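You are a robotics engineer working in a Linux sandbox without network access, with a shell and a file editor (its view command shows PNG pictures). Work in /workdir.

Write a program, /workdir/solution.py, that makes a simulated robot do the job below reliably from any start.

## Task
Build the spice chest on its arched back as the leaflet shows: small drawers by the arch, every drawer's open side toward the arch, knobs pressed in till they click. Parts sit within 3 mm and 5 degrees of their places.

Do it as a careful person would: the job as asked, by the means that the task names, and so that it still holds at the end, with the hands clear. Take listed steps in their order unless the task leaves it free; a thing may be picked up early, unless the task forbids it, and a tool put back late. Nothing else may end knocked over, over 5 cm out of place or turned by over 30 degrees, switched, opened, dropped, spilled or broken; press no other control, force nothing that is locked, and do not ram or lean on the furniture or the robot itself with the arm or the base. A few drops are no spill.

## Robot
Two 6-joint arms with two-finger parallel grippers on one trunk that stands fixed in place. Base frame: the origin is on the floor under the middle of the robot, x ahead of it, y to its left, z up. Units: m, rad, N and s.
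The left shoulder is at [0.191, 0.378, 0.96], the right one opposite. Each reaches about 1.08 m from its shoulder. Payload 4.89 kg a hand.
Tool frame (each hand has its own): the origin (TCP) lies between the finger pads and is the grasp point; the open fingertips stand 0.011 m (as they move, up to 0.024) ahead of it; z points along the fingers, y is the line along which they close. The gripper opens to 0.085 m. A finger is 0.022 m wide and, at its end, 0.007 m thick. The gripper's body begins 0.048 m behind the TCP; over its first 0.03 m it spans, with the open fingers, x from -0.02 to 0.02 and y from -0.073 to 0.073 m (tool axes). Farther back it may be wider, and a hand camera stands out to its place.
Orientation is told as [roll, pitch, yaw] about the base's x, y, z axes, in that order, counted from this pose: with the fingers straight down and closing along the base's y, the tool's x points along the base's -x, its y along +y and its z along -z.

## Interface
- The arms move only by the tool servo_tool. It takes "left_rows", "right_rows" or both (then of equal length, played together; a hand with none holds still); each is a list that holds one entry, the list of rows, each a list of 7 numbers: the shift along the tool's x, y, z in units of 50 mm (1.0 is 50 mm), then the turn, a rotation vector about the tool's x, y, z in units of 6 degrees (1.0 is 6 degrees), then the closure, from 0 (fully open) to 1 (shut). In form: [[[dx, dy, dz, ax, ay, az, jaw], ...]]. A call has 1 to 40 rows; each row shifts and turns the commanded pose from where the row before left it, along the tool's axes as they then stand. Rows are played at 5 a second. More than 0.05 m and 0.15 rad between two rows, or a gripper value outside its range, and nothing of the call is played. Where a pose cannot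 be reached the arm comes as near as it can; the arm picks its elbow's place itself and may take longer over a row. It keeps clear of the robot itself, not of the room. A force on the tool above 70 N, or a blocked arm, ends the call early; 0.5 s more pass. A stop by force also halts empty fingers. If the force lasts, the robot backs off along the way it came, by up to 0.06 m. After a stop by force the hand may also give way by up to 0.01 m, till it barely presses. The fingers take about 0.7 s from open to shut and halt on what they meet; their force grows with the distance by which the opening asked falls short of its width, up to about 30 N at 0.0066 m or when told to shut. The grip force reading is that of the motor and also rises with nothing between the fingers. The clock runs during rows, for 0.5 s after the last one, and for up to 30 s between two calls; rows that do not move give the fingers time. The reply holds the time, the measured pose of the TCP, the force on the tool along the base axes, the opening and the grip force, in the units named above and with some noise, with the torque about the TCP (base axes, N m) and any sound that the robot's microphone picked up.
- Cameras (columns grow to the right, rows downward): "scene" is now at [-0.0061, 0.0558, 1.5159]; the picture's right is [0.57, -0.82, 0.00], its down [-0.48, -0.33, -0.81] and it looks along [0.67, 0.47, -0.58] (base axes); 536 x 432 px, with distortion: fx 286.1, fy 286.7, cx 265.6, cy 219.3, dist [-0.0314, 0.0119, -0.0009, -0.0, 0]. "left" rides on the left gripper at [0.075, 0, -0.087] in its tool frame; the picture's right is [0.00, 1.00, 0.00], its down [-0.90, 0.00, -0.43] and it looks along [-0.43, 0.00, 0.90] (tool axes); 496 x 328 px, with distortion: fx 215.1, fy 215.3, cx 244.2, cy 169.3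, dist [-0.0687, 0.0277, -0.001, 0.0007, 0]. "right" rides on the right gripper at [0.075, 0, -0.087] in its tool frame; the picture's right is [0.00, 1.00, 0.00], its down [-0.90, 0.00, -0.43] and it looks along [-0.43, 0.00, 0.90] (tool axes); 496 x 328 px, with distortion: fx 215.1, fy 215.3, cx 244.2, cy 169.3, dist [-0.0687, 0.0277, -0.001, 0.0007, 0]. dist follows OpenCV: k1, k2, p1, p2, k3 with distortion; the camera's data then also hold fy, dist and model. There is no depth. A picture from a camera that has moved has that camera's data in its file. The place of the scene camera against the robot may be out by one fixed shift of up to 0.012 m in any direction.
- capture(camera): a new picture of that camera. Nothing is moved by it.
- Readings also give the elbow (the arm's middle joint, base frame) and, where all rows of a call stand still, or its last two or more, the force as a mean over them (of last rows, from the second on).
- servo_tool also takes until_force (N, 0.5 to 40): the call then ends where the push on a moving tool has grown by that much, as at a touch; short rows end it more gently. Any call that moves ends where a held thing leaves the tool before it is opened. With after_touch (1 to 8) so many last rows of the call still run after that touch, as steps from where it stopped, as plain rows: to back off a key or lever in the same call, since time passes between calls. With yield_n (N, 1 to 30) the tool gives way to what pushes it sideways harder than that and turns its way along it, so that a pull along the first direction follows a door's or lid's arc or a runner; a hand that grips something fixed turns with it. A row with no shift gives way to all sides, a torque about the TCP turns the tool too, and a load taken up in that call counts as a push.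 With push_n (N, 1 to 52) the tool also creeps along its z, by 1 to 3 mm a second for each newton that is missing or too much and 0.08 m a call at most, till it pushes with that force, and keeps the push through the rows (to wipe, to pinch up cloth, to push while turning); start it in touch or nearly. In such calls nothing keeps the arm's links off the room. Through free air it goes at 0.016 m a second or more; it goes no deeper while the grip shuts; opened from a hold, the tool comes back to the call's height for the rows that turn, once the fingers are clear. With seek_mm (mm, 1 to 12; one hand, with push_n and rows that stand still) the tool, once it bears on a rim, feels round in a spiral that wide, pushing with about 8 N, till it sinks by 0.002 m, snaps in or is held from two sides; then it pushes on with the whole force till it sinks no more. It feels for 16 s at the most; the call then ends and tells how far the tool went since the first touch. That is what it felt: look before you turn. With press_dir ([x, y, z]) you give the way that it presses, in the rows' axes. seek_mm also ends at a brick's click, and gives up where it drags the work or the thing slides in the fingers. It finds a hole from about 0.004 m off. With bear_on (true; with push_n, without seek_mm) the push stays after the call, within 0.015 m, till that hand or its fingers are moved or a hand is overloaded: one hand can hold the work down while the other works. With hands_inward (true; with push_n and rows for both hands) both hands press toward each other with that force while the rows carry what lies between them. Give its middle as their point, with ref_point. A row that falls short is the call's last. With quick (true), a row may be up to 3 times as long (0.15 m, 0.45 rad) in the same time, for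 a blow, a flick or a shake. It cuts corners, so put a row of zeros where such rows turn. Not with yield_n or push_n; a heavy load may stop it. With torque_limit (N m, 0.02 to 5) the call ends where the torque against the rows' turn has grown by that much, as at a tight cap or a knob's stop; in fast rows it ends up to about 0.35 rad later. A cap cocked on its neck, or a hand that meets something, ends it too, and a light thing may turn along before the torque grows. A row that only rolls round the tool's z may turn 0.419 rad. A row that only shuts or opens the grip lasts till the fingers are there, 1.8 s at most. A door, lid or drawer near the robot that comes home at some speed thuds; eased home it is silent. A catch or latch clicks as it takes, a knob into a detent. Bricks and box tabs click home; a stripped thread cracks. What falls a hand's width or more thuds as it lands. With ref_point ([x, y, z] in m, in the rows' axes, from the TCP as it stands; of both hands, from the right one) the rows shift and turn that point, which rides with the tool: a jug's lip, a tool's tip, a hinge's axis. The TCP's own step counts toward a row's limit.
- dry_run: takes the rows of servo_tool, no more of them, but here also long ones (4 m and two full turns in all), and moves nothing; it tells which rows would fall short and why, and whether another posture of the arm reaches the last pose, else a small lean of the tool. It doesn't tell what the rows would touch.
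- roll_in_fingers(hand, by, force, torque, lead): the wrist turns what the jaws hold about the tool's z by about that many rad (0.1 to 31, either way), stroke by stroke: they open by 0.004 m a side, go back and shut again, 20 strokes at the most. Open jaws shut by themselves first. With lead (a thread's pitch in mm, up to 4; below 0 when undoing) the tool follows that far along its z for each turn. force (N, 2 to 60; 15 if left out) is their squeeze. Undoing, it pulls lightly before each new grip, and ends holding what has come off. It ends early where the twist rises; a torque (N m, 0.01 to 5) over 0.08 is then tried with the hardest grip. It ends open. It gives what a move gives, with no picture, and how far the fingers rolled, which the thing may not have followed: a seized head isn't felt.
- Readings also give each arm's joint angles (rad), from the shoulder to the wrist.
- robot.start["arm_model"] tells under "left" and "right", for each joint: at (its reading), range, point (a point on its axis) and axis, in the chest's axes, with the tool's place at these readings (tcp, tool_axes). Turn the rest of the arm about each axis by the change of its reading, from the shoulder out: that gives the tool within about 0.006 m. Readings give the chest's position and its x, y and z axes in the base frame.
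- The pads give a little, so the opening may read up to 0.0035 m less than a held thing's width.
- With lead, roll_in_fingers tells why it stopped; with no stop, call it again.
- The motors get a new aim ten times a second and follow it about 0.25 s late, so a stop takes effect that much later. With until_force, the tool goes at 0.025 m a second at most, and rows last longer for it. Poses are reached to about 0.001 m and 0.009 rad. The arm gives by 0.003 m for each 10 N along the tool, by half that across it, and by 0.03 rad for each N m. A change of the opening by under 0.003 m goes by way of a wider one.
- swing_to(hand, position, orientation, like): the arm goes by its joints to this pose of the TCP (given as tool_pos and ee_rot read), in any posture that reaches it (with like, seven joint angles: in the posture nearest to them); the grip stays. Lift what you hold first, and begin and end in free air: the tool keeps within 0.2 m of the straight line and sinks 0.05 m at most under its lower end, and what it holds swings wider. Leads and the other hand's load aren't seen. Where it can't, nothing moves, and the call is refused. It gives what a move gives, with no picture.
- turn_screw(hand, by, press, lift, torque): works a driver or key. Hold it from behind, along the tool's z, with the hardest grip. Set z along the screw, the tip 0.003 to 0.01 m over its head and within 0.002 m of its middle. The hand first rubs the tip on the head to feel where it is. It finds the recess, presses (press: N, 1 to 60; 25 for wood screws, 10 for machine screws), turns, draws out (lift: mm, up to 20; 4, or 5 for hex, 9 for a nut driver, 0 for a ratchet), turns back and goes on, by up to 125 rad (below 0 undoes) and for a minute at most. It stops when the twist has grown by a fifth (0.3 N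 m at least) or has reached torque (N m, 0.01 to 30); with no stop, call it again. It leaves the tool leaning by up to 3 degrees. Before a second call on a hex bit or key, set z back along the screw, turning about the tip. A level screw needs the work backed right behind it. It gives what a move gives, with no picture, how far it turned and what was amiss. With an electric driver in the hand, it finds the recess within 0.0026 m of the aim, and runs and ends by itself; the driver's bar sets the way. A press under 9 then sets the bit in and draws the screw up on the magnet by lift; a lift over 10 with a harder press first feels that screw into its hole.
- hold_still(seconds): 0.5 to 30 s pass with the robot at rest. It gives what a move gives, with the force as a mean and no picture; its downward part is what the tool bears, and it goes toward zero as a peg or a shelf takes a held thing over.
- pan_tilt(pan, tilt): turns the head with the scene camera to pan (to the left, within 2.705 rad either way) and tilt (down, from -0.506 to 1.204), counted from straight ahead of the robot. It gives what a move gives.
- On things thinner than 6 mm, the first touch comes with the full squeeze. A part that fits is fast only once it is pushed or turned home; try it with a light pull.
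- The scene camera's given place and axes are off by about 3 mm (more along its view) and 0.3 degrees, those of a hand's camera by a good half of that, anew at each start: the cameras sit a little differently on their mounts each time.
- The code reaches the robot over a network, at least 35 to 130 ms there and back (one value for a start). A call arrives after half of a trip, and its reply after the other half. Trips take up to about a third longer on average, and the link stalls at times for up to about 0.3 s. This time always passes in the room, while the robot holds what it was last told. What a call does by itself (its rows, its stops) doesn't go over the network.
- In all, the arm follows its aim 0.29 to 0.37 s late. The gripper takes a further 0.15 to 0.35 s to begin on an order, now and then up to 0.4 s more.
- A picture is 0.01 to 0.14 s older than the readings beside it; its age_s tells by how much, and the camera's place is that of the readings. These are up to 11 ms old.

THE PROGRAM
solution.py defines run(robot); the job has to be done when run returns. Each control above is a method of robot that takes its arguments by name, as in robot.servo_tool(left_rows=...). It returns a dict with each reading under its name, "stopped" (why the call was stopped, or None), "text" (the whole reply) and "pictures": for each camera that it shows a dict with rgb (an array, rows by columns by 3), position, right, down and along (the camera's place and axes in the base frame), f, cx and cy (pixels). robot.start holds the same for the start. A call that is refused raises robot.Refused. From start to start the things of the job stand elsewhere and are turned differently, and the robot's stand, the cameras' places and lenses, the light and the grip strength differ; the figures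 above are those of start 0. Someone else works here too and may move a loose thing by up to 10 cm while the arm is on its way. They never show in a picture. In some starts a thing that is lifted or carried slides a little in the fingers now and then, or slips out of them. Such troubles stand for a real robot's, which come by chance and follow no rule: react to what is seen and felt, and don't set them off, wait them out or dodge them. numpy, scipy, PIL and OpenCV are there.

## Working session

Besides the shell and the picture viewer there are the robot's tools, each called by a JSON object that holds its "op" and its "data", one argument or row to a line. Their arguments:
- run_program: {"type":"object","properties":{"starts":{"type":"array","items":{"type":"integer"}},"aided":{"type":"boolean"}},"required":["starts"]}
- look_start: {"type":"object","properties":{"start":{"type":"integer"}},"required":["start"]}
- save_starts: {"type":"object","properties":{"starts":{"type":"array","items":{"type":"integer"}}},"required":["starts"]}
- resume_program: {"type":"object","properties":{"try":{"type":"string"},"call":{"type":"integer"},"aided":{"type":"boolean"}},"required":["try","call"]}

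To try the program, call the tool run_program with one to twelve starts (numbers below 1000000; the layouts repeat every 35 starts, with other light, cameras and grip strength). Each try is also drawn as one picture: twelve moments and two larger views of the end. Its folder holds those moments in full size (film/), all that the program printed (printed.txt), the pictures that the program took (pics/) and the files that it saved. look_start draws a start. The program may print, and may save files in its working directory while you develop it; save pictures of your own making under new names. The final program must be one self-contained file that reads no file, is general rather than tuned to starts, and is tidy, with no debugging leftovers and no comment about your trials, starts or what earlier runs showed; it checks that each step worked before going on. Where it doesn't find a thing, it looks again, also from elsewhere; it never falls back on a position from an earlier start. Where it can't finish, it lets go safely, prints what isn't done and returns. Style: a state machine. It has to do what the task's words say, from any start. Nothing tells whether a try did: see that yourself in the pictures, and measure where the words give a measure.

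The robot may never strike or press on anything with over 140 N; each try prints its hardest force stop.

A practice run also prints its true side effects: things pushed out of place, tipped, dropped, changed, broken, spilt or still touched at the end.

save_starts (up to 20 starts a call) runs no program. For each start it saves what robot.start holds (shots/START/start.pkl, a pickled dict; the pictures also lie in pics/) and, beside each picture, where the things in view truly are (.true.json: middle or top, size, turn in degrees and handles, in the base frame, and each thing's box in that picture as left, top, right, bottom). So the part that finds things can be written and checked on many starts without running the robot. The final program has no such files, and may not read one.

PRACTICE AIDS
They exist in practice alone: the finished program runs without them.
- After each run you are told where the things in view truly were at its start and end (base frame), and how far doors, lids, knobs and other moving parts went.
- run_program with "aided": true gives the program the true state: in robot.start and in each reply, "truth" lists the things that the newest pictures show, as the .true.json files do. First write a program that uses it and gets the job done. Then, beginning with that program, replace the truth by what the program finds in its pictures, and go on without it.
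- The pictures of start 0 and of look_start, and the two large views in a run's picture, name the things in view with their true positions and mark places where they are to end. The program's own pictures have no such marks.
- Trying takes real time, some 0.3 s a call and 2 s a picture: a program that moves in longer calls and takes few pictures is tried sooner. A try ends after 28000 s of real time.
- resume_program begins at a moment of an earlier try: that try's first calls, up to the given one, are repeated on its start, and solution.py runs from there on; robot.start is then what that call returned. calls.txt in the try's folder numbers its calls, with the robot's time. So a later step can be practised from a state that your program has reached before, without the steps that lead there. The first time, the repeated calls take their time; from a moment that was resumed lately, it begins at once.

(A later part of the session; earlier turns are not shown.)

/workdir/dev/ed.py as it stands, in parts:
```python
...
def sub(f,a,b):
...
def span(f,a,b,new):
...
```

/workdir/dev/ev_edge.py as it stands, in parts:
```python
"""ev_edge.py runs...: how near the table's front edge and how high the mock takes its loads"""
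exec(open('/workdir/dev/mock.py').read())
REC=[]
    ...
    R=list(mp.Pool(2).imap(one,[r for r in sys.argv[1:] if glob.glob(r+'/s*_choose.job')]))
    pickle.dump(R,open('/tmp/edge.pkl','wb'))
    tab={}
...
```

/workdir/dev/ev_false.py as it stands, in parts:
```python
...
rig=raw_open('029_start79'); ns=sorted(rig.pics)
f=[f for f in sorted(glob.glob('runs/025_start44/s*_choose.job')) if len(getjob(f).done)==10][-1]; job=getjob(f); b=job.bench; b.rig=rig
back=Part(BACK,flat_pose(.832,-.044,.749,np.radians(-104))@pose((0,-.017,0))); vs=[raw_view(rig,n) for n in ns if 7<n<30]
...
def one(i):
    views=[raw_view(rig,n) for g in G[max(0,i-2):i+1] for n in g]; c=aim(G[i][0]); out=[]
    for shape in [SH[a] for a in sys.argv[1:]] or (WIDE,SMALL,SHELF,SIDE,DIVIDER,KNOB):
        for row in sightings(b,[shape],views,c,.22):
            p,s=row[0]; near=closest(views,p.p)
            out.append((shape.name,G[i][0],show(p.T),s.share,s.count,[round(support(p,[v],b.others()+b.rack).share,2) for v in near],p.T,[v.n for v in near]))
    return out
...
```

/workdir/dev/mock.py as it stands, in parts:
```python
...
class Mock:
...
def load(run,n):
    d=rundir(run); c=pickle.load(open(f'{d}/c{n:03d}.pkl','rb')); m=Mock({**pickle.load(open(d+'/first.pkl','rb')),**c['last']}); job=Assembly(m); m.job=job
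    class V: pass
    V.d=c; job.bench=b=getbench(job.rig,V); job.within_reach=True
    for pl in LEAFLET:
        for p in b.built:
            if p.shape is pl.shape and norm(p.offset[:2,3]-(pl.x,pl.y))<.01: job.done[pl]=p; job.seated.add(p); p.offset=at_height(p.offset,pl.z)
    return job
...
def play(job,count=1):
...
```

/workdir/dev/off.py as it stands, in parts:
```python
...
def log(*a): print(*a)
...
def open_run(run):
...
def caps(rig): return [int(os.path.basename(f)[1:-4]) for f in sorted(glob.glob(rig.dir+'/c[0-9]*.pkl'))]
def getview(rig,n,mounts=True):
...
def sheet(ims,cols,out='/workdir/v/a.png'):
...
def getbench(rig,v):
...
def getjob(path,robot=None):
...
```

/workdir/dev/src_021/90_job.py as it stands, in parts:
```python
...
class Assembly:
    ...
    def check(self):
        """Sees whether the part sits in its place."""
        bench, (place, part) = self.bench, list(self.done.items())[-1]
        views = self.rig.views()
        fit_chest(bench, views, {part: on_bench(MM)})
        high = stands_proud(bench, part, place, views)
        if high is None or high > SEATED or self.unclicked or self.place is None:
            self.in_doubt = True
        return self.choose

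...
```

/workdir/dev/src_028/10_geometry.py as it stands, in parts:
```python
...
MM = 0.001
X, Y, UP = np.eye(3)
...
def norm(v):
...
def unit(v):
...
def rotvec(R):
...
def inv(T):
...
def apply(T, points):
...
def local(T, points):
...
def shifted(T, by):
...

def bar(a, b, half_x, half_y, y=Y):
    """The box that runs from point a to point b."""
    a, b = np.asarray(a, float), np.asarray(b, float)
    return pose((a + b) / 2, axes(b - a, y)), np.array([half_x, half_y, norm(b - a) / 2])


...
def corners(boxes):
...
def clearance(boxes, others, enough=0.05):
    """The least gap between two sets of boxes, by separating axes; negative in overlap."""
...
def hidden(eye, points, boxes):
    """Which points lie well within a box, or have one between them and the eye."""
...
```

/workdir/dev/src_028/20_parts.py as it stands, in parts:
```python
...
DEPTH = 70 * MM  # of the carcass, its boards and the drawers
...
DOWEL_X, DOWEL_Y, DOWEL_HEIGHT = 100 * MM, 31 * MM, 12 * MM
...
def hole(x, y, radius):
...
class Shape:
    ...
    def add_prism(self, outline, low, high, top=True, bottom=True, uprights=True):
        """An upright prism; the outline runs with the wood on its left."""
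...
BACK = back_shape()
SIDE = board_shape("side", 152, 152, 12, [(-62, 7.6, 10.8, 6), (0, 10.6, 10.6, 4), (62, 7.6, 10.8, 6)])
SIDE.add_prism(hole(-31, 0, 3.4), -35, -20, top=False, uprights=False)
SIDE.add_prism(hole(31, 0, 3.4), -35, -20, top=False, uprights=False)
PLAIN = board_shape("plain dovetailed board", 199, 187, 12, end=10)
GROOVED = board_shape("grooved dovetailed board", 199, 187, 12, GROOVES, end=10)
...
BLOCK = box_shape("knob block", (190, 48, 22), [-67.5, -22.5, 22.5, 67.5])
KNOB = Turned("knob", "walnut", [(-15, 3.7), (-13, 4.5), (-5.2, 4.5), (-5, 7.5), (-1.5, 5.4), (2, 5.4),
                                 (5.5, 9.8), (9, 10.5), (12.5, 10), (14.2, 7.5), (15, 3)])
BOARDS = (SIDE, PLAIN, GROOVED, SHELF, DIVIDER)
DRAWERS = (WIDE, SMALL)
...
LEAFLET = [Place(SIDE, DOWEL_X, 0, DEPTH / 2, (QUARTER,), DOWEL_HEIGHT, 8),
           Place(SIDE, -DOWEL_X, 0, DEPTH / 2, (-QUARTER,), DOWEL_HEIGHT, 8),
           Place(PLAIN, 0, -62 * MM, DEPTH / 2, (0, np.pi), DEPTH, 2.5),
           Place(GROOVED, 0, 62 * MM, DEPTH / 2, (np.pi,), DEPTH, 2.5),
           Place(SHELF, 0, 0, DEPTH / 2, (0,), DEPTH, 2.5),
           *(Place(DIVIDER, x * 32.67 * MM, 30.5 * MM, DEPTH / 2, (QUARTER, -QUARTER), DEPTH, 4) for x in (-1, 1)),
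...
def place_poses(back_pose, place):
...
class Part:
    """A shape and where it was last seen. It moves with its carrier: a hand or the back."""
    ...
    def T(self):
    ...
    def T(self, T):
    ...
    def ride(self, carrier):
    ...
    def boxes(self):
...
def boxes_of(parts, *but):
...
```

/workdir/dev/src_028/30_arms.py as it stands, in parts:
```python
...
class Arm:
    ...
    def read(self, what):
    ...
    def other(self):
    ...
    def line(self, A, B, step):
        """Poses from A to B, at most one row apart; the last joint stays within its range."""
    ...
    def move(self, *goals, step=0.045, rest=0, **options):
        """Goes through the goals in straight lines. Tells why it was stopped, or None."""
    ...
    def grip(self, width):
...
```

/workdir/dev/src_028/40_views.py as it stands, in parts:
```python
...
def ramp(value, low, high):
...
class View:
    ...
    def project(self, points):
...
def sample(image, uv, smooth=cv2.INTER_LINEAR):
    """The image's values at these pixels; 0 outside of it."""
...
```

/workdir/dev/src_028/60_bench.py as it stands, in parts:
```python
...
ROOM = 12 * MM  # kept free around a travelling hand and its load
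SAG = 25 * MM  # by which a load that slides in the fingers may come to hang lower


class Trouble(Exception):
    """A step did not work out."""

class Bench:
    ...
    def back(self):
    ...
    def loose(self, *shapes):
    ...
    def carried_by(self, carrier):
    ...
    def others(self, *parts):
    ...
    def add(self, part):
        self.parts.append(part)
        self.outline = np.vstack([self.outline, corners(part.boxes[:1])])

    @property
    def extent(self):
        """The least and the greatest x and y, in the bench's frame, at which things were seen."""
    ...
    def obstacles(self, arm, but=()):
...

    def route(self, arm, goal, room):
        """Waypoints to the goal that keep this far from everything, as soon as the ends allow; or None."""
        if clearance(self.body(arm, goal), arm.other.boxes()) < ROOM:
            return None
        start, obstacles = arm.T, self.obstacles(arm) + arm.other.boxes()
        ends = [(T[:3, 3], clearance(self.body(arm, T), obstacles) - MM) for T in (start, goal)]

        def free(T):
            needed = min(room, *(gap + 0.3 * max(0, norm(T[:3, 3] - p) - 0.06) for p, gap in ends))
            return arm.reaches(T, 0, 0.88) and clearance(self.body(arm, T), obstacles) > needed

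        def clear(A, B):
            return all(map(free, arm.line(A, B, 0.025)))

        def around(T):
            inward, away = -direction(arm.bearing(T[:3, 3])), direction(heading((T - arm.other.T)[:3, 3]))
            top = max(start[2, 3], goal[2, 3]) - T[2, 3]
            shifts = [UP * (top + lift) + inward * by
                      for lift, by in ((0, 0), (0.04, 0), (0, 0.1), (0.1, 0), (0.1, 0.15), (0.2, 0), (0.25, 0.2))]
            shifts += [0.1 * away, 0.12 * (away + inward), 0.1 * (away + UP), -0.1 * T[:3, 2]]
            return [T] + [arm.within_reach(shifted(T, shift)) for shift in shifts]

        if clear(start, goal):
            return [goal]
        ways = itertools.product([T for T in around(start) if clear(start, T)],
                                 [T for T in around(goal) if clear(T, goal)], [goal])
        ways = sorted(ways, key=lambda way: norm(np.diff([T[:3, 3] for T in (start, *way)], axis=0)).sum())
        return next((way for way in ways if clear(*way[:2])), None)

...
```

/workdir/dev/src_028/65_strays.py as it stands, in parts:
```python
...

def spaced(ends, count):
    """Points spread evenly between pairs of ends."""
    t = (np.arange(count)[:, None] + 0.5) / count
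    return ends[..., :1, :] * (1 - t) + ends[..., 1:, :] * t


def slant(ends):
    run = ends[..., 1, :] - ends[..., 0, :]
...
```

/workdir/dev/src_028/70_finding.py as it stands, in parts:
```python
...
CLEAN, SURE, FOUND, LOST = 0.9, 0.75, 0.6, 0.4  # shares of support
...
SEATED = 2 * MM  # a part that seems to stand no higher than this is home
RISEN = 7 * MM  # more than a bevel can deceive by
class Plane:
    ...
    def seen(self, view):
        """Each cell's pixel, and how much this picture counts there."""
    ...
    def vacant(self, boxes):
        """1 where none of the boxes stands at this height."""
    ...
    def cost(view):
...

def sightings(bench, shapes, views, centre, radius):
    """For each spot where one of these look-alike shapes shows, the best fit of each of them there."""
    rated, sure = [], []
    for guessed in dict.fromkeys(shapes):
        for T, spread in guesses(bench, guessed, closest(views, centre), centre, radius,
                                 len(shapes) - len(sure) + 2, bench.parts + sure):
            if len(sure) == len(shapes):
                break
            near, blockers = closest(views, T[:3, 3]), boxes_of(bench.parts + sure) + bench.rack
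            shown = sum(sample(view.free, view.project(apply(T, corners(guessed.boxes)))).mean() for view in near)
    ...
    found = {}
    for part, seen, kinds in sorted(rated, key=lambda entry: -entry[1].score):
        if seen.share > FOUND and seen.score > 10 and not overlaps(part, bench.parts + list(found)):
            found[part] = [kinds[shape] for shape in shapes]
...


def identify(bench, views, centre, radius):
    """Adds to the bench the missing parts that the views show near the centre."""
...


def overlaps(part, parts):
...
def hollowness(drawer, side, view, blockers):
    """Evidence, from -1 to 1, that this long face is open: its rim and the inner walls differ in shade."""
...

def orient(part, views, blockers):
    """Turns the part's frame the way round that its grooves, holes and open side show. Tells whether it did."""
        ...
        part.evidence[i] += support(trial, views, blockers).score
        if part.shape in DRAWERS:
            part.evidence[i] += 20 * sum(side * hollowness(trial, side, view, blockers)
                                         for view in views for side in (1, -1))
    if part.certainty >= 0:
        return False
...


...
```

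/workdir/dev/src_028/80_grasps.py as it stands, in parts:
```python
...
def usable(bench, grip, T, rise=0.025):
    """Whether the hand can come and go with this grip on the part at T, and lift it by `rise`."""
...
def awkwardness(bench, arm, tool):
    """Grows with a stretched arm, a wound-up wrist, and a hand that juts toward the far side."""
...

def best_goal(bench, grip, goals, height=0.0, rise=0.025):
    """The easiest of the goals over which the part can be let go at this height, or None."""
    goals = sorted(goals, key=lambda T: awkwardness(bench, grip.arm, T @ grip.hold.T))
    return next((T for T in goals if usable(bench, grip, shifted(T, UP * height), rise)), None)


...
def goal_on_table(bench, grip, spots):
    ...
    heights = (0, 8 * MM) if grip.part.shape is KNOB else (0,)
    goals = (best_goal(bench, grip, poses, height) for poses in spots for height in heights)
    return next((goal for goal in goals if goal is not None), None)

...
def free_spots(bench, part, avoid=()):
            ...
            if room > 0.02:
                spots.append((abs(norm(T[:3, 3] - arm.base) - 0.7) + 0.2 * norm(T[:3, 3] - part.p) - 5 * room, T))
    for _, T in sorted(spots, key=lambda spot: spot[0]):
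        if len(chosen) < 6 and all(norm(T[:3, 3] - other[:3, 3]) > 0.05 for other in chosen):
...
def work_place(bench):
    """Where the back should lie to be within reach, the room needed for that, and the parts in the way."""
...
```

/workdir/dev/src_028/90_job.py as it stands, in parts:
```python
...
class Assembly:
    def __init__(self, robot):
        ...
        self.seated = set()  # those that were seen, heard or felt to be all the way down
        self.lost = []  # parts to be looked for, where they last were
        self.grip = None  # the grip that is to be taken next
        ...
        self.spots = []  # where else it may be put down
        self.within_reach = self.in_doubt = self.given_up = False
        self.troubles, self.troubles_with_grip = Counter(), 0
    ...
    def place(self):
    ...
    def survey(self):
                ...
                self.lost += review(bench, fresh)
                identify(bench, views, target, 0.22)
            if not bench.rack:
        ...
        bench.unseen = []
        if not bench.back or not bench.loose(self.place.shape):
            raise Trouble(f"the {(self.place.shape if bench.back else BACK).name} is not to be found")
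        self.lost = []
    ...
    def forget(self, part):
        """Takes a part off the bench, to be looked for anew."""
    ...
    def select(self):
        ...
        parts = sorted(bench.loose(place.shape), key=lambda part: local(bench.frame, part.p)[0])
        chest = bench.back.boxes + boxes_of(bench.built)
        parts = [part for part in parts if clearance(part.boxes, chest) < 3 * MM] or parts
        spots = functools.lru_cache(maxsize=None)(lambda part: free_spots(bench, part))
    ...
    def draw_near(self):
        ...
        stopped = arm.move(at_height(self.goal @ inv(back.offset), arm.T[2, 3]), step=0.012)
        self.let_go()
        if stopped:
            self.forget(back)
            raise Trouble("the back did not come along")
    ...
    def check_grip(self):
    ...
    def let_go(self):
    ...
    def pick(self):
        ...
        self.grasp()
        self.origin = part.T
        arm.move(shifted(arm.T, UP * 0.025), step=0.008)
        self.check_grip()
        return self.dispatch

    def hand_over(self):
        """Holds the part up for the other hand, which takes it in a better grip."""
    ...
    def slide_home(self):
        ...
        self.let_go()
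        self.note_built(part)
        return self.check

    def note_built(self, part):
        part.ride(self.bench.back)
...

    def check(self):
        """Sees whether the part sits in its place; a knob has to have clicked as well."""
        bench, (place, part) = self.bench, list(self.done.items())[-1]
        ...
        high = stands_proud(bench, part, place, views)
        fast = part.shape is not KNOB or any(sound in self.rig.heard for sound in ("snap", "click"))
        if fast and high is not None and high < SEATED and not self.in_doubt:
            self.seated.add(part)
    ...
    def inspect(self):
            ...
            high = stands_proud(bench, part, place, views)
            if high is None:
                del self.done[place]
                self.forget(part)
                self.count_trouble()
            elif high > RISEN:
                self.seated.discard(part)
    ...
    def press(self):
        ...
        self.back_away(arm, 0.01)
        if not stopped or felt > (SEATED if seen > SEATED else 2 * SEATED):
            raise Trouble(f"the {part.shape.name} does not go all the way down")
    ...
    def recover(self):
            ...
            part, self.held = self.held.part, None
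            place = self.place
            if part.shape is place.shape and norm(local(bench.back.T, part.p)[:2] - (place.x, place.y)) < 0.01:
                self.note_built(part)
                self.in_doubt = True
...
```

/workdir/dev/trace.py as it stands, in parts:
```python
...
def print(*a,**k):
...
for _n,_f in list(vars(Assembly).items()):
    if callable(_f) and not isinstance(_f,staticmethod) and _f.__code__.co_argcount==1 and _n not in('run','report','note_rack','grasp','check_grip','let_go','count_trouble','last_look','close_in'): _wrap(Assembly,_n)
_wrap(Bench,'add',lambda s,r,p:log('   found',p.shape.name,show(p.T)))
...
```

```bash
cd /workdir && cat > /tmp/h.py <<'EOF'
src=open('/workdir/dev/ev_false.py').read().split("def one(i)")[0]; exec(src)
R=pickle.load(open('dev/false.pkl','rb')); print(b.extent)
for r in R:
    p=Part(SH[r[0]],r[6]); sc=(r[3]-.45)*r[4]
    c=clearance(p.boxes,b.others())*1e3; t=(corners(p.boxes)[:,2].min()-b.z)*1e3; far=(local(b.frame,p.p)[0]-b.extent[1][0])*1e3
    if sc>30 and far<0: print('%s %d %s %.2f %d'%r[:5],'score %.0f chest %.1f table %.0f far %.0f'%(sc,c,t,far))
EOF
python3 /tmp/h.py | cut -c1-150
```

```text
Support(share=0.9660718195408303, count=2148) (815.9 -39.8 748.1) yaw -104.41 tilt 0.02
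Counter({'knob': 4, 'small drawer': 3, 'side': 2, 'divider': 2, 'arched back': 1, 'plain dovetailed board': 1, 'grooved dovetailed board': 1, 'shelf':
76
(array([-0.17, -0.46]), array([0.18, 0.35]))
divider 576 (671.0 -88.3 792.3) yaw 168.85 tilt 88.30 0.80 138 score 49 chest -6.8 table 26 far -280
divider 701 (691.7 33.1 780.7) yaw 75.74 tilt 0.00 0.75 140 score 42 chest -2.4 table 6 far -259
divider 621 (691.8 32.5 780.7) yaw 75.78 tilt 0.00 0.73 156 score 44 chest -2.4 table 6 far -259
divider 695 (742.8 89.0 806.6) yaw -103.44 tilt 89.25 0.68 258 score 61 chest -0.6 table 46 far -208
divider 633 (682.9 -2.6 780.6) yaw 75.89 tilt 0.00 0.68 142 score 33 chest -2.5 table 6 far -268
divider 861 (687.5 15.2 780.7) yaw 75.66 tilt 0.00 0.68 158 score 36 chest -2.4 table 6 far -263
divider 873 (682.7 -3.4 780.6) yaw 75.72 tilt 0.00 0.67 142 score 32 chest -2.5 table 6 far -268
divider 720 (715.7 -31.1 779.7) yaw 7.57 tilt 85.55 0.66 280 score 59 chest -0.5 table 9 far -235
divider 794 (693.5 35.9 780.7) yaw 76.22 tilt 0.00 0.66 155 score 32 chest -2.4 table 6 far -257
divider 689 (768.1 81.7 812.9) yaw 76.93 tilt 89.17 0.66 147 score 30 chest -1.5 table 52 far -183
divider 595 (693.8 35.7 780.7) yaw 75.63 tilt 0.01 0.65 156 score 32 chest -2.3 table 6 far -257
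divider 452 (693.9 36.0 780.8) yaw 76.02 tilt 0.00 0.65 155 score 30 chest -2.3 table 6 far -257
divider 433 (705.8 -26.6 776.5) yaw 164.04 tilt 89.76 0.63 330 score 60 chest -0.0 table 8 far -245
divider 855 (749.0 84.5 804.1) yaw 80.21 tilt 87.87 0.63 205 score 36 chest -0.1 table 38 far -202
divider 714 (660.3 24.2 789.8) yaw -15.84 tilt 90.79 0.63 373 score 65 chest -4.9 table 23 far -290
divider 564 (672.4 -155.9 809.7) yaw 83.61 tilt 85.86 0.62 238 score 41 chest -3.1 table 43 far -278
divider 576 (703.7 -35.0 775.8) yaw 159.66 tilt 88.97 0.62 330 score 57 chest -1.2 table 7 far -247
divider 433 (679.3 -94.8 814.6) yaw 166.30 tilt 88.83 0.61 239 score 38 chest -6.0 table 70 far -271
shelf 800 (709.7 -38.0 785.2) yaw 75.53 tilt 13.60 0.69 591 score 144 chest -5.0 table 10 far -241
shelf 576 (679.3 -26.6 780.7) yaw -104.47 tilt 0.02 0.63 348 score 62 chest -5.8 table 6 far -271
shelf 621 (673.3 -28.1 780.7) yaw 75.34 tilt 0.01 0.61 202 score 32 chest -5.8 table 6 far -277
side 458 (690.4 -226.8 839.2) yaw -94.81 tilt 85.14 0.73 313 score 87 chest 14.5 table 49 far -260
side 714 (683.3 -7.9 780.7) yaw 76.87 tilt 0.01 0.70 140 score 35 chest -3.4 table 6 far -267
side 769 (750.5 63.1 780.7) yaw 165.57 tilt 0.03 0.66 190 score 39 chest -6.1 table 6 far -200
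side 775 (749.0 63.6 780.6) yaw 165.91 tilt 0.11 0.64 422 score 82 chest -5.6 table 6 far -202
side 769 (749.6 89.3 794.0) yaw 163.73 tilt 29.79 0.62 227 score 39 chest 0.1 table 20 far -201
side 551 (706.5 -56.2 781.9) yaw -103.73 tilt 13.51 0.62 437 score 75 chest -3.5 table 5 far -244
side 781 (685.6 -15.5 780.6) yaw -104.67 tilt 0.01 0.61 206 score 33 chest -2.5 table 6 far -265
```

```bash
cd /workdir && cat dev/ed.py; cat > /tmp/e.py <<'EOF'
exec(open('dev/ed.py').read())
# routes
sub('60','''            shifts = [UP * (top + lift) + inward * by
                      for lift, by in ((0, 0), (0.04, 0), (0, 0.1), (0.1, 0), (0.1, 0.15), (0.2, 0), (0.25, 0.2))]
''','''            shifts = [UP * (top + lift) + inward * by for lift, by in DETOURS + LOADED_DETOURS * loaded]
''')
sub('60','''        start, obstacles = arm.T, self.obstacles(arm) + arm.other.boxes()
''','''        start, obstacles, loaded = arm.T, self.obstacles(arm) + arm.other.boxes(), bool(self.carried_by(arm))
''')
sub('60','''        ways = sorted(ways, key=lambda way: norm(np.diff([T[:3, 3] for T in (start, *way)], axis=0)).sum())
''','''        ways = sorted(ways, key=lambda way: self.toll([T[:3, 3] for T in (start, *way)], loaded))
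''')
sub('60','''    def route(self, arm, goal, room):
''','''    def exposure(self, points):
        """How far these points lie within the strip along the table's front edge, from where things may fall off."""
        return np.maximum(0, self.extent[0][0] + 0.06 - local(self.frame, points)[..., 0])

    def toll(self, points, loaded):
        """The length of a way; with a load, it counts for more where it is high up or near the table's edge."""
        stretches = spaced(np.stack([points[:-1], points[1:]], 1), 5)
        risk = 10 * (stretches[..., 2] - self.z) + 100 * self.exposure(stretches)
        return norm(np.diff(points, axis=0)) @ (1 + loaded * risk.mean(1))

    def route(self, arm, goal, room):
''')
sub('60','''may come to hang lower
''','''may come to hang lower
# Waypoints, as how far they lie above an end of the way and toward the robot.
DETOURS = [(0, 0), (0.04, 0), (0, 0.1), (0.1, 0), (0.1, 0.15), (0.2, 0), (0.25, 0.2)]
LOADED_DETOURS = [(0.07, 0), (0, 0.05), (0, -0.05), (0.04, -0.05), (0.09, -0.05)]
''')
sub('60','''        self.outline = np.vstack([self.outline, corners(part.boxes[:1])])
''','''        as_laid_out = self.unseen or part.shape in (BLOCK, KNOB)
        self.outline = np.vstack([self.outline, corners(part.boxes[:1]) if as_laid_out else part.p])
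''')
sub('65','''def spaced(ends, count):
    """Points spread evenly between pairs of ends."""
    t = (np.arange(count)[:, None] + 0.5) / count
    return ends[..., :1, :] * (1 - t) + ends[..., 1:, :] * t


''','')
sub('10','''def bar(a, b''','''def spaced(ends, count):
    """Points spread evenly between pairs of ends."""
    t = (np.arange(count)[:, None] + 0.5) / count
    return ends[..., :1, :] * (1 - t) + ends[..., 1:, :] * t


def bar(a, b''')
EOF
python3 /tmp/e.py; time python3 dev/ev_edge.py $(cat dev/lay.txt)
```

```text
import glob
def F(f): return glob.glob(f'/workdir/dev/src/{f}*.py')[0] if len(f)<4 else f
def sub(f,a,b):
    f=F(f); s=open(f).read(); assert s.count(a)==1,(f,a,s.count(a)); open(f,'w').write(s.replace(a,b))
def span(f,a,b,new):
    f=F(f); s=open(f).read(); assert s.count(a)==1,(f,a,s.count(a)); i=s.index(a); j=s.index(b,i+1) if b else len(s); open(f,'w').write(s[:i]+new+s[j:])
('carry', 'side') 140 edge min 15 med 83 | bulge worst -13 n>10mm 1 | top med 96 max 262 | rows 14.5 | end min 15 start38
('set_down', 'side') 2 edge min 53 med 199 | bulge worst 0 n>10mm 0 | top med 128 max 231 | rows 20.5 | end min 345 start70
('carry', 'plain dovetailed board') 70 edge min 10 med 107 | bulge worst 0 n>10mm 0 | top med 120 max 120 | rows 13.2 | end min 10 start36
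('carry', 'grooved dovetailed board') 70 edge min 103 med 160 | bulge worst -0 n>10mm 0 | top med 120 max 160 | rows 11.8 | end min 103 start57
('carry', 'shelf') 70 edge min 72 med 131 | bulge worst -67 n>10mm 3 | top med 120 max 120 | rows 13.6 | end min 72 start36
('carry', 'divider') 140 edge min 72 med 145 | bulge worst -35 n>10mm 8 | top med 120 max 120 | rows 13.1 | end min 84 start52
('carry', 'small drawer') 210 edge min 30 med 136 | bulge worst -34 n>10mm 1 | top med 120 max 160 | rows 13.7 | end min 51 start46
('carry', 'wide drawer') 70 edge min 30 med 63 | bulge worst 0 n>10mm 0 | top med 120 max 160 | rows 13.2 | end min 42 start57
('carry', 'knob') 232 edge min 42 med 134 | bulge worst -42 n>10mm 8 | top med 120 max 320 | rows 12.1 | end min 42 start36
('set_down', 'knob') 8 edge min 85 med 115 | bulge worst -0 n>10mm 0 | top med 39 max 101 | rows 14.5 | end min 85 start70
('set_down', 'small drawer') 12 edge min 43 med 66 | bulge worst 0 n>10mm 0 | top med 25 max 125 | rows 13.5 | end min 45 start36
('set_down', 'wide drawer') 6 edge min 12 med 45 | bulge worst -48 n>10mm 1 | top med 25 max 125 | rows 18.2 | end min 45 start44
cpu 8.432668582028574
real	2m32.611s
user	4m55.727s
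sys	0m0.126s
```

View /workdir/v/a.png

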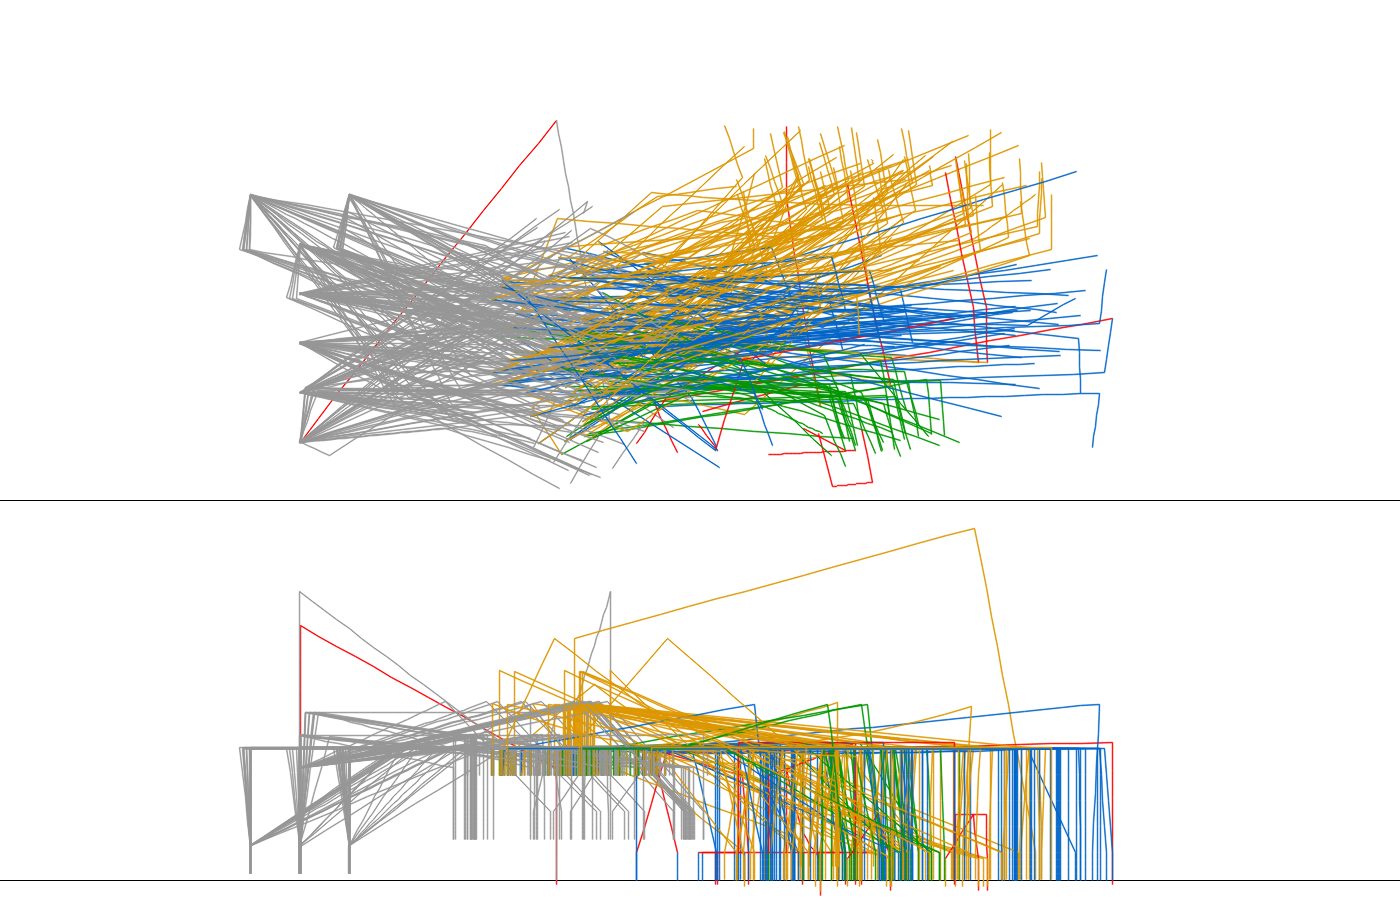

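```bash
cd /workdir && cat > /tmp/h.py <<'EOF'
exec(open('/workdir/dev/mock.py').read())
ims=[]
def plan(b,extra,txt):
    im=np.full((330,700,3),255,np.uint8); F=b.rack[0][0]
    def uv(P): q=local(F,P); return np.column_stack([120-q[:,1]*650,300-(q[:,0]+.165)*650]).astype(np.int32)
    cv2.line(im,(0,300),(700,300),0)
    for bx,c in [(x,(0,0,0)) for x in b.others()+b.rack]+extra: cv2.polylines(im,[cv2.convexHull(uv(corners([bx])))],True,c,1,cv2.LINE_AA)
    cv2.putText(im,txt,(3,14),0,.5,0); ims.append(im)
_sd=Assembly.set_down
def set_down(s):
    p=s.held.part; g=work_place(s.bench)[0]
    plan(s.bench,[(Part(p.shape,s.goal).boxes[0],(0,0,255)),(Part(BACK,g).boxes[0],(0,160,0))],'%s %s turn %.0f'%(RUN,p.shape.name,np.degrees(norm(rotvec(inv(p.T)@s.goal)))))
    return _sd(s)
Assembly.set_down=set_down
R=pickle.load(open('/tmp/edge.pkl','rb'))
for run,ok,seq,rec,t in R:
    if any(st=='set_down' and n!='knob' for st,n,P in rec):
        RUN=run[9:]; f=sorted(glob.glob(run+'/s*_choose.job'))[0]; m=Mock(pickle.load(open(run+'/first.pkl','rb'))); job=getjob(f,m); m.job=job; m.r.update(job.rig.readings); vars(job).setdefault('seated',set()); job.within_reach=False
        print(run,play(job,1))
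sheet(ims,2)
EOF
cp /tmp/h.py dev/ev_spots.py; python3 /tmp/h.py
```

```text
runs/027_start70 []
runs/024_start36 ['set_down', 'draw_near']
runs/024_start38 ['set_down', 'draw_near']
runs/024_start39 ['set_down', 'draw_near']
runs/025_start44 ['set_down', 'draw_near']
runs/024_start48 ['set_down', 'draw_near']
runs/024_start54 ['set_down', 'draw_near']
runs/023_start55 ['set_down', 'draw_near']
runs/027_start62 ['set_down', 'draw_near']
runs/024_start64 ['set_down', 'draw_near']
```

View /workdir/v/a.png

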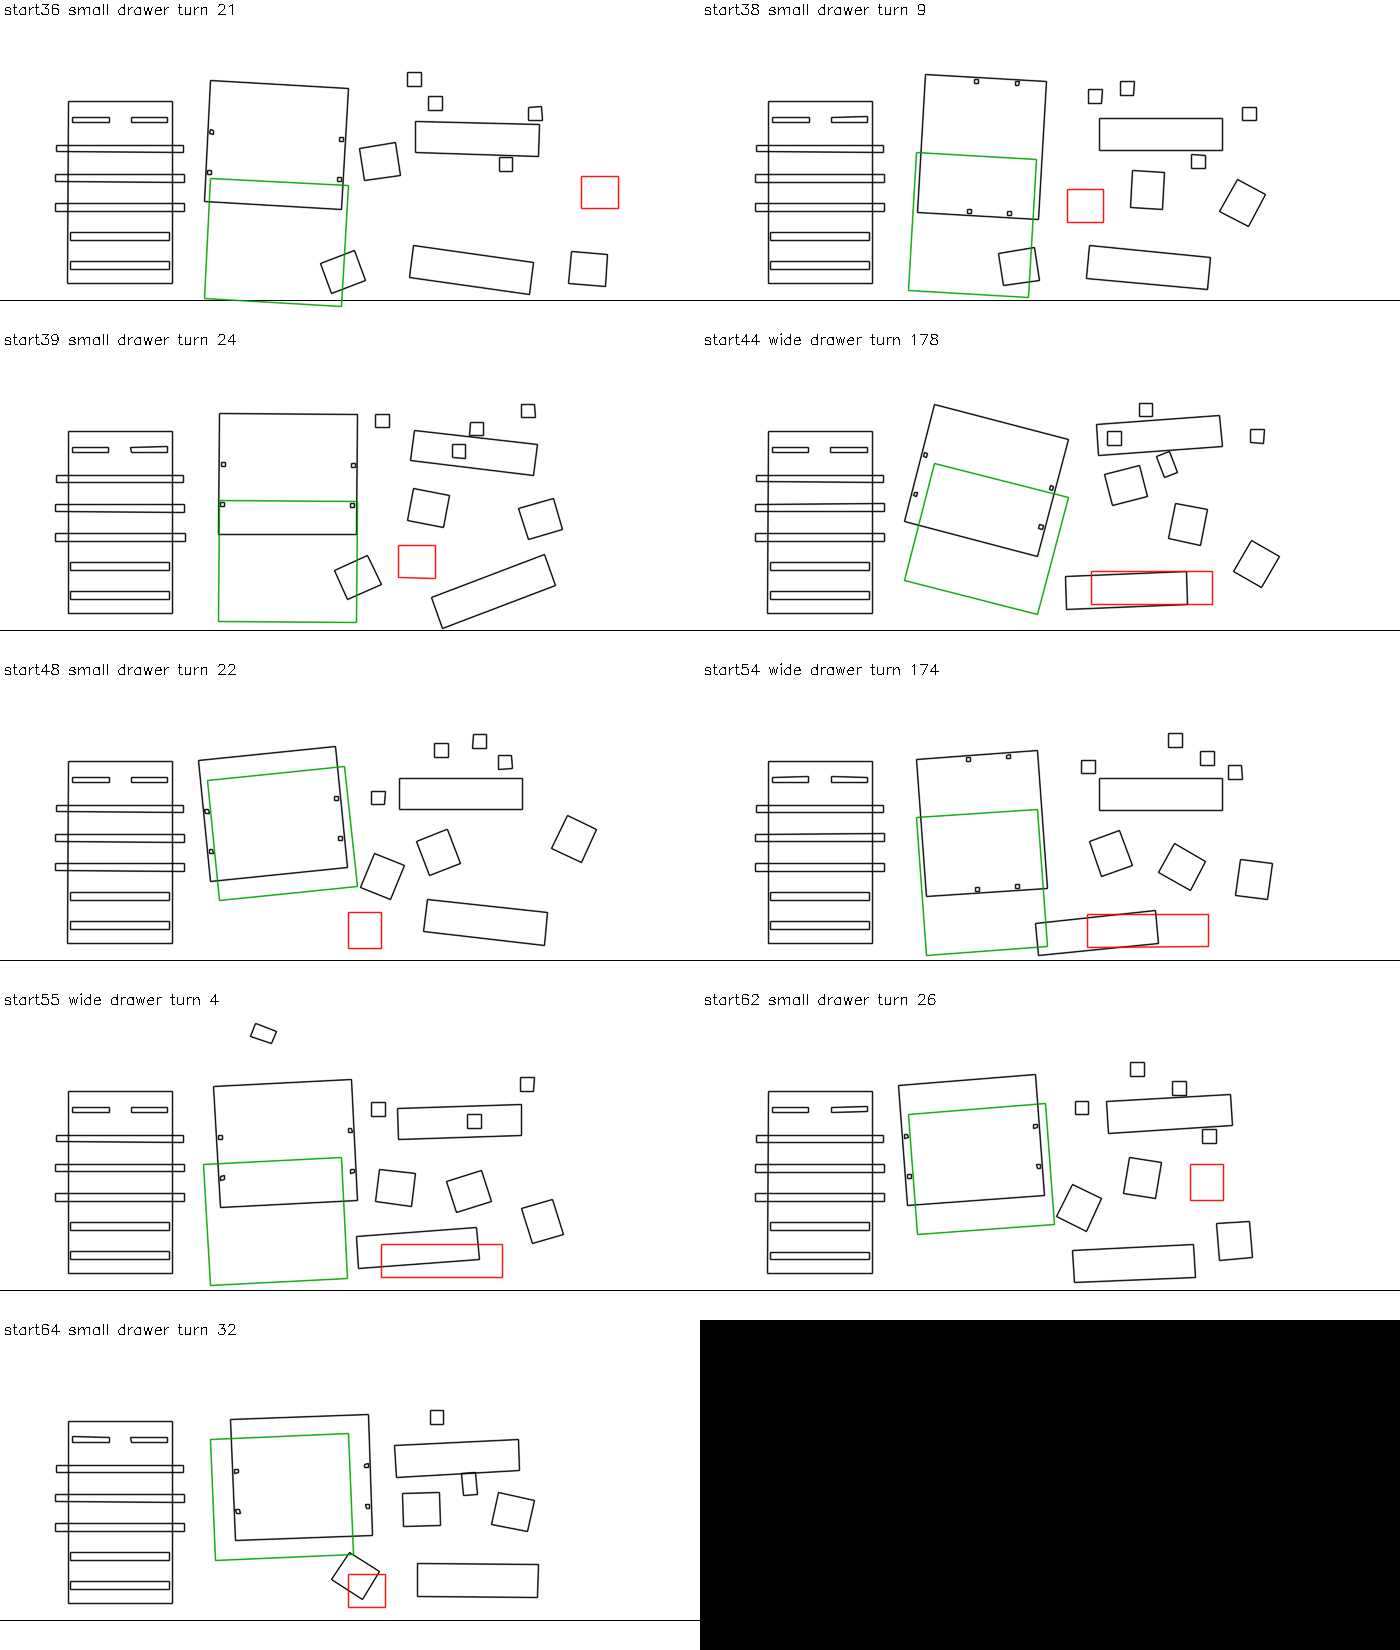

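```bash
cd /workdir && cat > /tmp/e.py <<'EOF'
exec(open('dev/ed.py').read())
# spots
sub('80','''    goals = sorted(goals, key=lambda T: awkwardness(bench, grip.arm, T @ grip.hold.T))
    return next((T for T in goals if usable(bench, grip, shifted(T, UP * height), rise)), None)
''','''    def cost(T):
        return awkwardness(bench, grip.arm, T @ grip.hold.T) + turning * norm(rotvec(inv(grip.part.T) @ T))

    return next((T for T in sorted(goals, key=cost) if usable(bench, grip, shifted(T, UP * height), rise)), None)
''')
sub('80','def best_goal(bench, grip, goals, height=0.0, rise=0.025):','def best_goal(bench, grip, goals, height, rise=0.025, turning=0.0):')
sub('80','best_goal(bench, grip, poses, height) for','best_goal(bench, grip, poses, height, turning=0.1) for')
sub('80','''                spots.append((abs(norm(T[:3, 3] - arm.base) - 0.7) + 0.2 * norm(T[:3, 3] - part.p) - 5 * room, T))
''','''                effort = abs(norm(T[:3, 3] - arm.base) - 0.7) + 0.2 * norm(T[:3, 3] - part.p)
                spots.append((effort + 3 * bench.exposure(T[:3, 3]) - 5 * room, T))
''')
# false finds
sub('70','''def sightings(bench, shapes, views, centre, radius):''','''def credible(bench, part, seen, strict):
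    """Whether a fit stands for a part, and not for edges of the chest, the rack or the leaflet."""
    if part.shape in BOARDS + DRAWERS and not bench.unseen:
        sunk = min(corners(part.boxes)[:, 2].min() - bench.z, clearance(part.boxes, boxes_of(bench.built))) < -4 * MM
        beyond = local(bench.frame, part.p)[0] > bench.extent[1][0] + 0.03
        if sunk or beyond or (strict and (seen.share < 0.7 or seen.score < 45)):
            return False
    return seen.share > FOUND and seen.score > 10


def sightings(bench, shapes, views, centre, radius, strict):''')
sub('70','''        if seen.share > FOUND and seen.score > 10 and not overlaps(''','''        if credible(bench, part, seen, strict) and not overlaps(''')
sub('70','def identify(bench, views, centre, radius):','def identify(bench, views, centre, radius, strict):')
sub('70','sightings(bench, shapes, views, centre, radius)\n','sightings(bench, shapes, views, centre, radius, strict)\n')
sub('90','identify(bench, views, target, 0.22)','identify(bench, views, target, 0.22, strict=not self.searched_in_vain)')
sub('90','''        if not bench.back or not bench.loose(self.place.shape):
            raise Trouble(f"the {(''','''        self.searched_in_vain = not bench.back or not bench.loose(self.place.shape)
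        if self.searched_in_vain:
            raise Trouble(f"the {(''')
sub('90','self.within_reach = self.in_doubt = self.given_up = False','self.within_reach = self.in_doubt = self.searched_in_vain = self.given_up = False')
# clicks
sub('90','''        self.lost = []  # parts to be looked for''','''        self.clicked = set()  # the knobs that were heard to snap in
        self.lost = []  # parts to be looked for''')
sub('90','''        self.check_grip()
        self.rig.heard = ""
        return self.align
''','''        self.check_grip()
        return self.align
''')
sub('90','''        self.origin = part.T
        arm.move(shifted(arm.T, UP * 0.025), step=0.008)
''','''        self.origin = part.T
        arm.move(shifted(arm.T, UP * 0.025), step=0.008)
        self.rig.heard = ""
''')
sub('90','''    def check(self):''','''    def is_fast(self, part):
        """Whether the part holds once it is down: a knob has to have clicked."""
        if "snap" in self.rig.heard or "click" in self.rig.heard:
            self.clicked.add(part)
        return part.shape is not KNOB or part in self.clicked

    def check(self):''')
sub('90','"""Sees whether the part sits in its place; a knob has to have clicked as well."""','"""Sees whether the part sits in its place."""')
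sub('90','''        fast = part.shape is not KNOB or any(sound in self.rig.heard for sound in ("snap", "click"))
        if fast and high''','''        if self.is_fast(part) and high''')
sub('90','''                del self.done[place]
                self.forget(part)
''','''                self.forget(self.done.pop(place))
''')
sub('90','''        if not stopped or felt > (SEATED''','''        if not self.is_fast(part):
            self.forget(self.done.pop(place))
            raise Trouble("the knob does not click")
        if not stopped or felt > (SEATED''')
sub('90','''            place = self.place
            if part.shape is place.shape and norm(local(bench.back.T, part.p)[:2] - (place.x, place.y)) < 0.01:
''','''            over_place = norm(local(bench.back.T, part.p)[:2] - (self.place.x, self.place.y)) < 0.01
            if over_place and part.shape is self.place.shape and self.is_fast(part):
''')
# dowel holes
sub('20','''SIDE.add_prism(hole(-31, 0, 3.4), -35, -20, top=False, uprights=False)
SIDE.add_prism(hole(31, 0, 3.4), -35, -20, top=False, uprights=False)
''','')
sub('70','''def orient(part, views, blockers):''','''def dowel_holes(side, end, view, blockers):
    """Evidence, from -1 to 1 for each, that this edge of a side has the dowel holes: they show as dark spots."""
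    evidence = 0.0
    for x in (-DOWEL_Y, DOWEL_Y):
        points = apply(side.T, [(x + along * MM, 0, end * DEPTH / 2) for along in (-8, 8, -2, 0, 2)])
        uv, sight = view.project(points), view.eye - points[3]
        if (sample(view.free, uv) > 0.99).all() and not hidden(view.eye, points, blockers).any():
            shades = sample(view.tones, uv)[:, 0]
            weight = ramp(end * unit(sight) @ side.T[:3, 2] / norm(sight), 2, 5)
            evidence += weight * np.clip((shades[:2].min() - shades[2:].min() - 0.2) / 0.15, -1, 1)
    return evidence


def orient(part, views, blockers):''')
sub('70','''        if part.shape in DRAWERS:
            part.evidence[i] += 20 * sum(side * hollowness(trial, side, view, blockers)
                                         for view in views for side in (1, -1))
''','''        for view, sign in itertools.product(views, (1, -1)):
            if part.shape in DRAWERS:
                part.evidence[i] += 20 * sign * hollowness(trial, sign, view, blockers)
            if part.shape is SIDE:
                part.evidence[i] -= 20 * sign * dowel_holes(trial, sign, view, blockers)
''')
EOF
python3 /tmp/e.py
cat > dev/ev_holes.py <<'EOF'
exec(open('/workdir/dev/off.py').read())
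import re
def one(run):
    rig=open_run(run[5:]); L=open(run+'/log.txt').read(); out=[]; C=caps(rig)
    for m in re.finditer(r'>> (align|survey) side(.*?)>> ',L,re.S):
        if m.group(1)=='survey' and 'found side' not in m.group(2): continue
        ns=[int(n) for n in re.findall(r'#(\d+) capture',m.group(2).split('found side')[0])][-3:]; nxt=[n for n in C if n>ns[-1]]
        if not nxt: continue
        b=getbench(rig,getview(rig,nxt[0])); vs=[getview(rig,n) for n in ns]
        for p in b.parts:
            if p.shape is SIDE and (isinstance(p.carrier,Arm) if m.group(1)=='align' else p.carrier is None):
                e=[round(dowel_holes(p,-1,v,b.others(p))-dowel_holes(p,1,v,b.others(p)),2) for v in vs]
                r=orient(p,vs,b.others(p)); out.append((m.group(1),round((p.evidence[0]-p.evidence[2])*(-1 if r else 1)),round(p.certainty),run[5:],ns,e))
    return out
if __name__=='__main__':
    import multiprocessing as mp
    R=sorted(r for o in mp.Pool(2).imap(one,[f[:-8] for f in sorted(glob.glob('runs/02[3-8]*/log.txt'))]) for r in o)
    for k in('survey','align'):
        A=[r for r in R if r[0]==k]; print(k,len(A),[r[1] for r in A][::6])
        for r in A[:6]: print(r)
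    for r in R:
        if '028' in r[3]: print(r)
EOF
python3 dev/ev_holes.py | sed 's/np.float64//g'
```

```text
survey 88 [0, 92, 104, 110, 113, 115, 119, 122, 123, 127, 129, 133, 134, 136, 137]
('survey', 0, 0, '028_start62', [143, 145, 147], [(0.0), (0.0), (0.0)])
('survey', 0, 0, '028_start62', [190, 192, 194], [(0.0), (0.0), (0.0)])
('survey', 12, 12, '027_start70', [97, 99, 101], [(0.0), (0.0), (0.3)])
('survey', 64, 64, '028_start62', [143, 145, 147], [(0.56), (0.99), (0.05)])
('survey', 78, 78, '023_start45', [26, 28, 30], [(0.46), (1.01), (0.48)])
('survey', 91, 91, '027_start61', [26, 28, 30], [(0.59), (1.1), (0.57)])
align 85 [40, 40, 46, 73, 73, 73, 74, 74, 74, 74, 74, 75, 75, 76, 80]
('align', 40, 40, '023_start31', [60, 62, 64], [(0.0), (0.0), (1.0)])
('align', 40, 40, '023_start31', [87, 89, 91], [(0.0), (0.0), (1.0)])
('align', 40, 40, '023_start38', [102, 104, 106], [(0.0), (0.0), (1.0)])
('align', 40, 40, '024_start38', [71, 73, 75], [(0.0), (0.0), (1.0)])
('align', 40, 40, '024_start38', [99, 101, 103], [(0.0), (0.0), (1.0)])
('align', 40, 40, '025_start35', [53, 55, 57], [(0.0), (0.0), (1.0)])
('align', 40, 40, '028_start62', [167, 169, 171], [(0.0), (0.0), (1.0)])
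('align', 74, 69, '028_start62', [246, 248, 250], [(0.0), (0.0), (1.86)])
('align', 75, 75, '028_start62', [215, 217, 219], [(0.0), (0.0), (1.87)])
('survey', 0, 0, '028_start62', [143, 145, 147], [(0.0), (0.0), (0.0)])
('survey', 0, 0, '028_start62', [190, 192, 194], [(0.0), (0.0), (0.0)])
('survey', 64, 64, '028_start62', [143, 145, 147], [(0.56), (0.99), (0.05)])
('survey', 137, 8, '028_start62', [132, 134, 136], [(0.76), (1.6), (1.06)])
```

```bash
cd /workdir && grep -c "sits" runs/02[3-8]*/log.txt | awk -F: '{s+=$2} END{print s}'; grep "sits.*None" runs/02[3-8]*/log.txt | cut -c1-150; grep -h "sits" runs/02[4-8]*/log.txt | sed 's/.*sits \([a-z]*\).* sup \([0-9.]*\) \([0-9]*\).*/\2 \3 \1/' | sort -n | head -14 | tr '\n' ';'
```

```text
1243
runs/023_start30/log.txt:   sits plain do None [-4.6 0.7 0.9]mm [14 1 -3]mrad sup 0.87 558 chest 0.78
runs/023_start32/log.txt:   sits side None [4.0 -3.1 11.9]mm [-21 174 1]mrad sup 0.32 683 chest 0.63
runs/028_start62/log.txt:   sits side None [-1.5 0.1 31.2]mm [-0 -421 -2]mrad sup 0.08 904 chest 0.44
0.08 904 side;0.54 122 divider;0.57 124 divider;0.58 124 divider;0.58 124 divider;0.59 122 divider;0.59 123 divider;0.60 120 divider;0.60 122 divider;0.62 122 divider;0.62 122 divider;0.62 126 divider;0.62 141 divider;0.63 122 divider;
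```

```bash
cd /workdir && cat > /tmp/e.py <<'EOF'
exec(open('dev/ed.py').read())
sub('70','    if part.certainty >= 0:','    if part.certainty > -1:')
span('90','    def note_built(self, part):','    def check(self):','''    def note_built(self, part, place):
        part.ride(self.bench.back)
        self.done[place] = part

    def is_fast(self, part):
        """Whether the part holds once it is down: a knob has to have clicked."""
        if part.shape is KNOB and ("snap" in self.rig.heard or "click" in self.rig.heard):
            self.clicked.add(part)
        return part.shape is not KNOB or part in self.clicked

''')
sub('90','''        self.let_go()
        self.note_built(part)
''','''        self.let_go()
        self.note_built(part, self.place)
''')
sub('90','''                self.note_built(part)
''','''                self.note_built(part, self.place)
''')
sub('90','''            if high is None:
''','''            if high is None and part not in self.clicked:
''')
sub('90','''            elif high > RISEN:''','''            elif high is None or high > RISEN:''')
sub('90','''        chest = bench.back.boxes + boxes_of(bench.built)
''','''        for part, vacant in itertools.product(parts, (other for other in LEAFLET if other not in self.done)):
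            if vacant.shape is part.shape and norm(place_poses(bench.back.T, vacant)[0][:3, 3] - part.p) < 3 * MM:
                self.note_built(part, vacant)  # it has fallen into place
                self.in_doubt = True
                return self.choose
        chest = bench.back.boxes + boxes_of(bench.built)
''')
EOF
python3 /tmp/e.py; grep -ln "identify(\|sightings(" dev/*.py; sed -i 's/sightings(b,\[shape\],views,c,.22)/sightings(b,[shape],views,c,.22,True)/' dev/ev_false.py; cat dev/smoke.py; grep -n "identify(" dev/ev_survey.py dev/t_stray.py; sed -i "s/'last_look','close_in')/'last_look','close_in')/" dev/trace.py; python3 dev/ev_edge.py $(cat dev/lay.txt) | grep -v "'carry'"
```

```text
dev/ev_false.py
dev/ev_survey.py
dev/smoke.py
exec(open('/workdir/dev/off.py').read())
for d in sys.argv[1:] or ['017_start1']:
    rig=open_run(d.split('/')[-1]); ns=caps(rig); vs=[getview(rig,n) for n in ns[11:14]]; b=getbench(rig,vs[0])
    identify(b,vs,apply(b.frame,(0,.25,.08)),.22)
    if len(ns)>19:
        vs=[getview(rig,n) for n in ns[14:20]]; identify(b,vs,apply(b.frame,(-.05,-.3,.08)),.3)
    ps=sorted(b.parts[1:],key=lambda p:(p.shape not in BOARDS,p.p[0]))
    print(d[5:],*[f'{p.shape.name[:4]}{round(np.degrees(heading(p.T[:3,0])))}'+('U' if p.T[2,2]<0 else '')+(str((p.evidence[0]-p.evidence[1:]).round().astype(int)) if p.shape in WRONG_FLIPS else '') for p in ps])
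dev/ev_survey.py:21:        identify(b,vs[:k],np.linalg.solve(A,B)+rng.uniform(-1,1,3)*(1,1,0)*.02*('J' in os.environ),.22)multiprocessing.pool.RemoteTraceback: 
"""
Traceback (most recent call last):
  File "/workdir/dev/ev_edge.py", line 18, in one
    n=11+len(job.bench.loose(KNOB)); t0=time.process_time(); seq=play(job,n)
                                                                 ~~~~^^^^^^^
  File "<string>", line 52, in play
  File "/workdir/dev/src/90_job.py", line 525, in check
    if self.is_fast(part) and high is not None and high < SEATED and not self.in_doubt:
       ~~~~~~~~~~~~^^^^^^
  File "/workdir/dev/src/90_job.py", line 516, in is_fast
    self.clicked.add(part)
    ^^^^^^^^^^^^
AttributeError: 'Assembly' object has no attribute 'clicked'
"""

The above exception was the direct cause of the following exception:

Traceback (most recent call last):
  File "/workdir/dev/ev_edge.py", line 22, in <module>
    R=list(mp.Pool(2).imap(one,[r for r in sys.argv[1:] if glob.glob(r+'/s*_choose.job')]))
AttributeError: 'Assembly' object has no attribute 'clicked'
```

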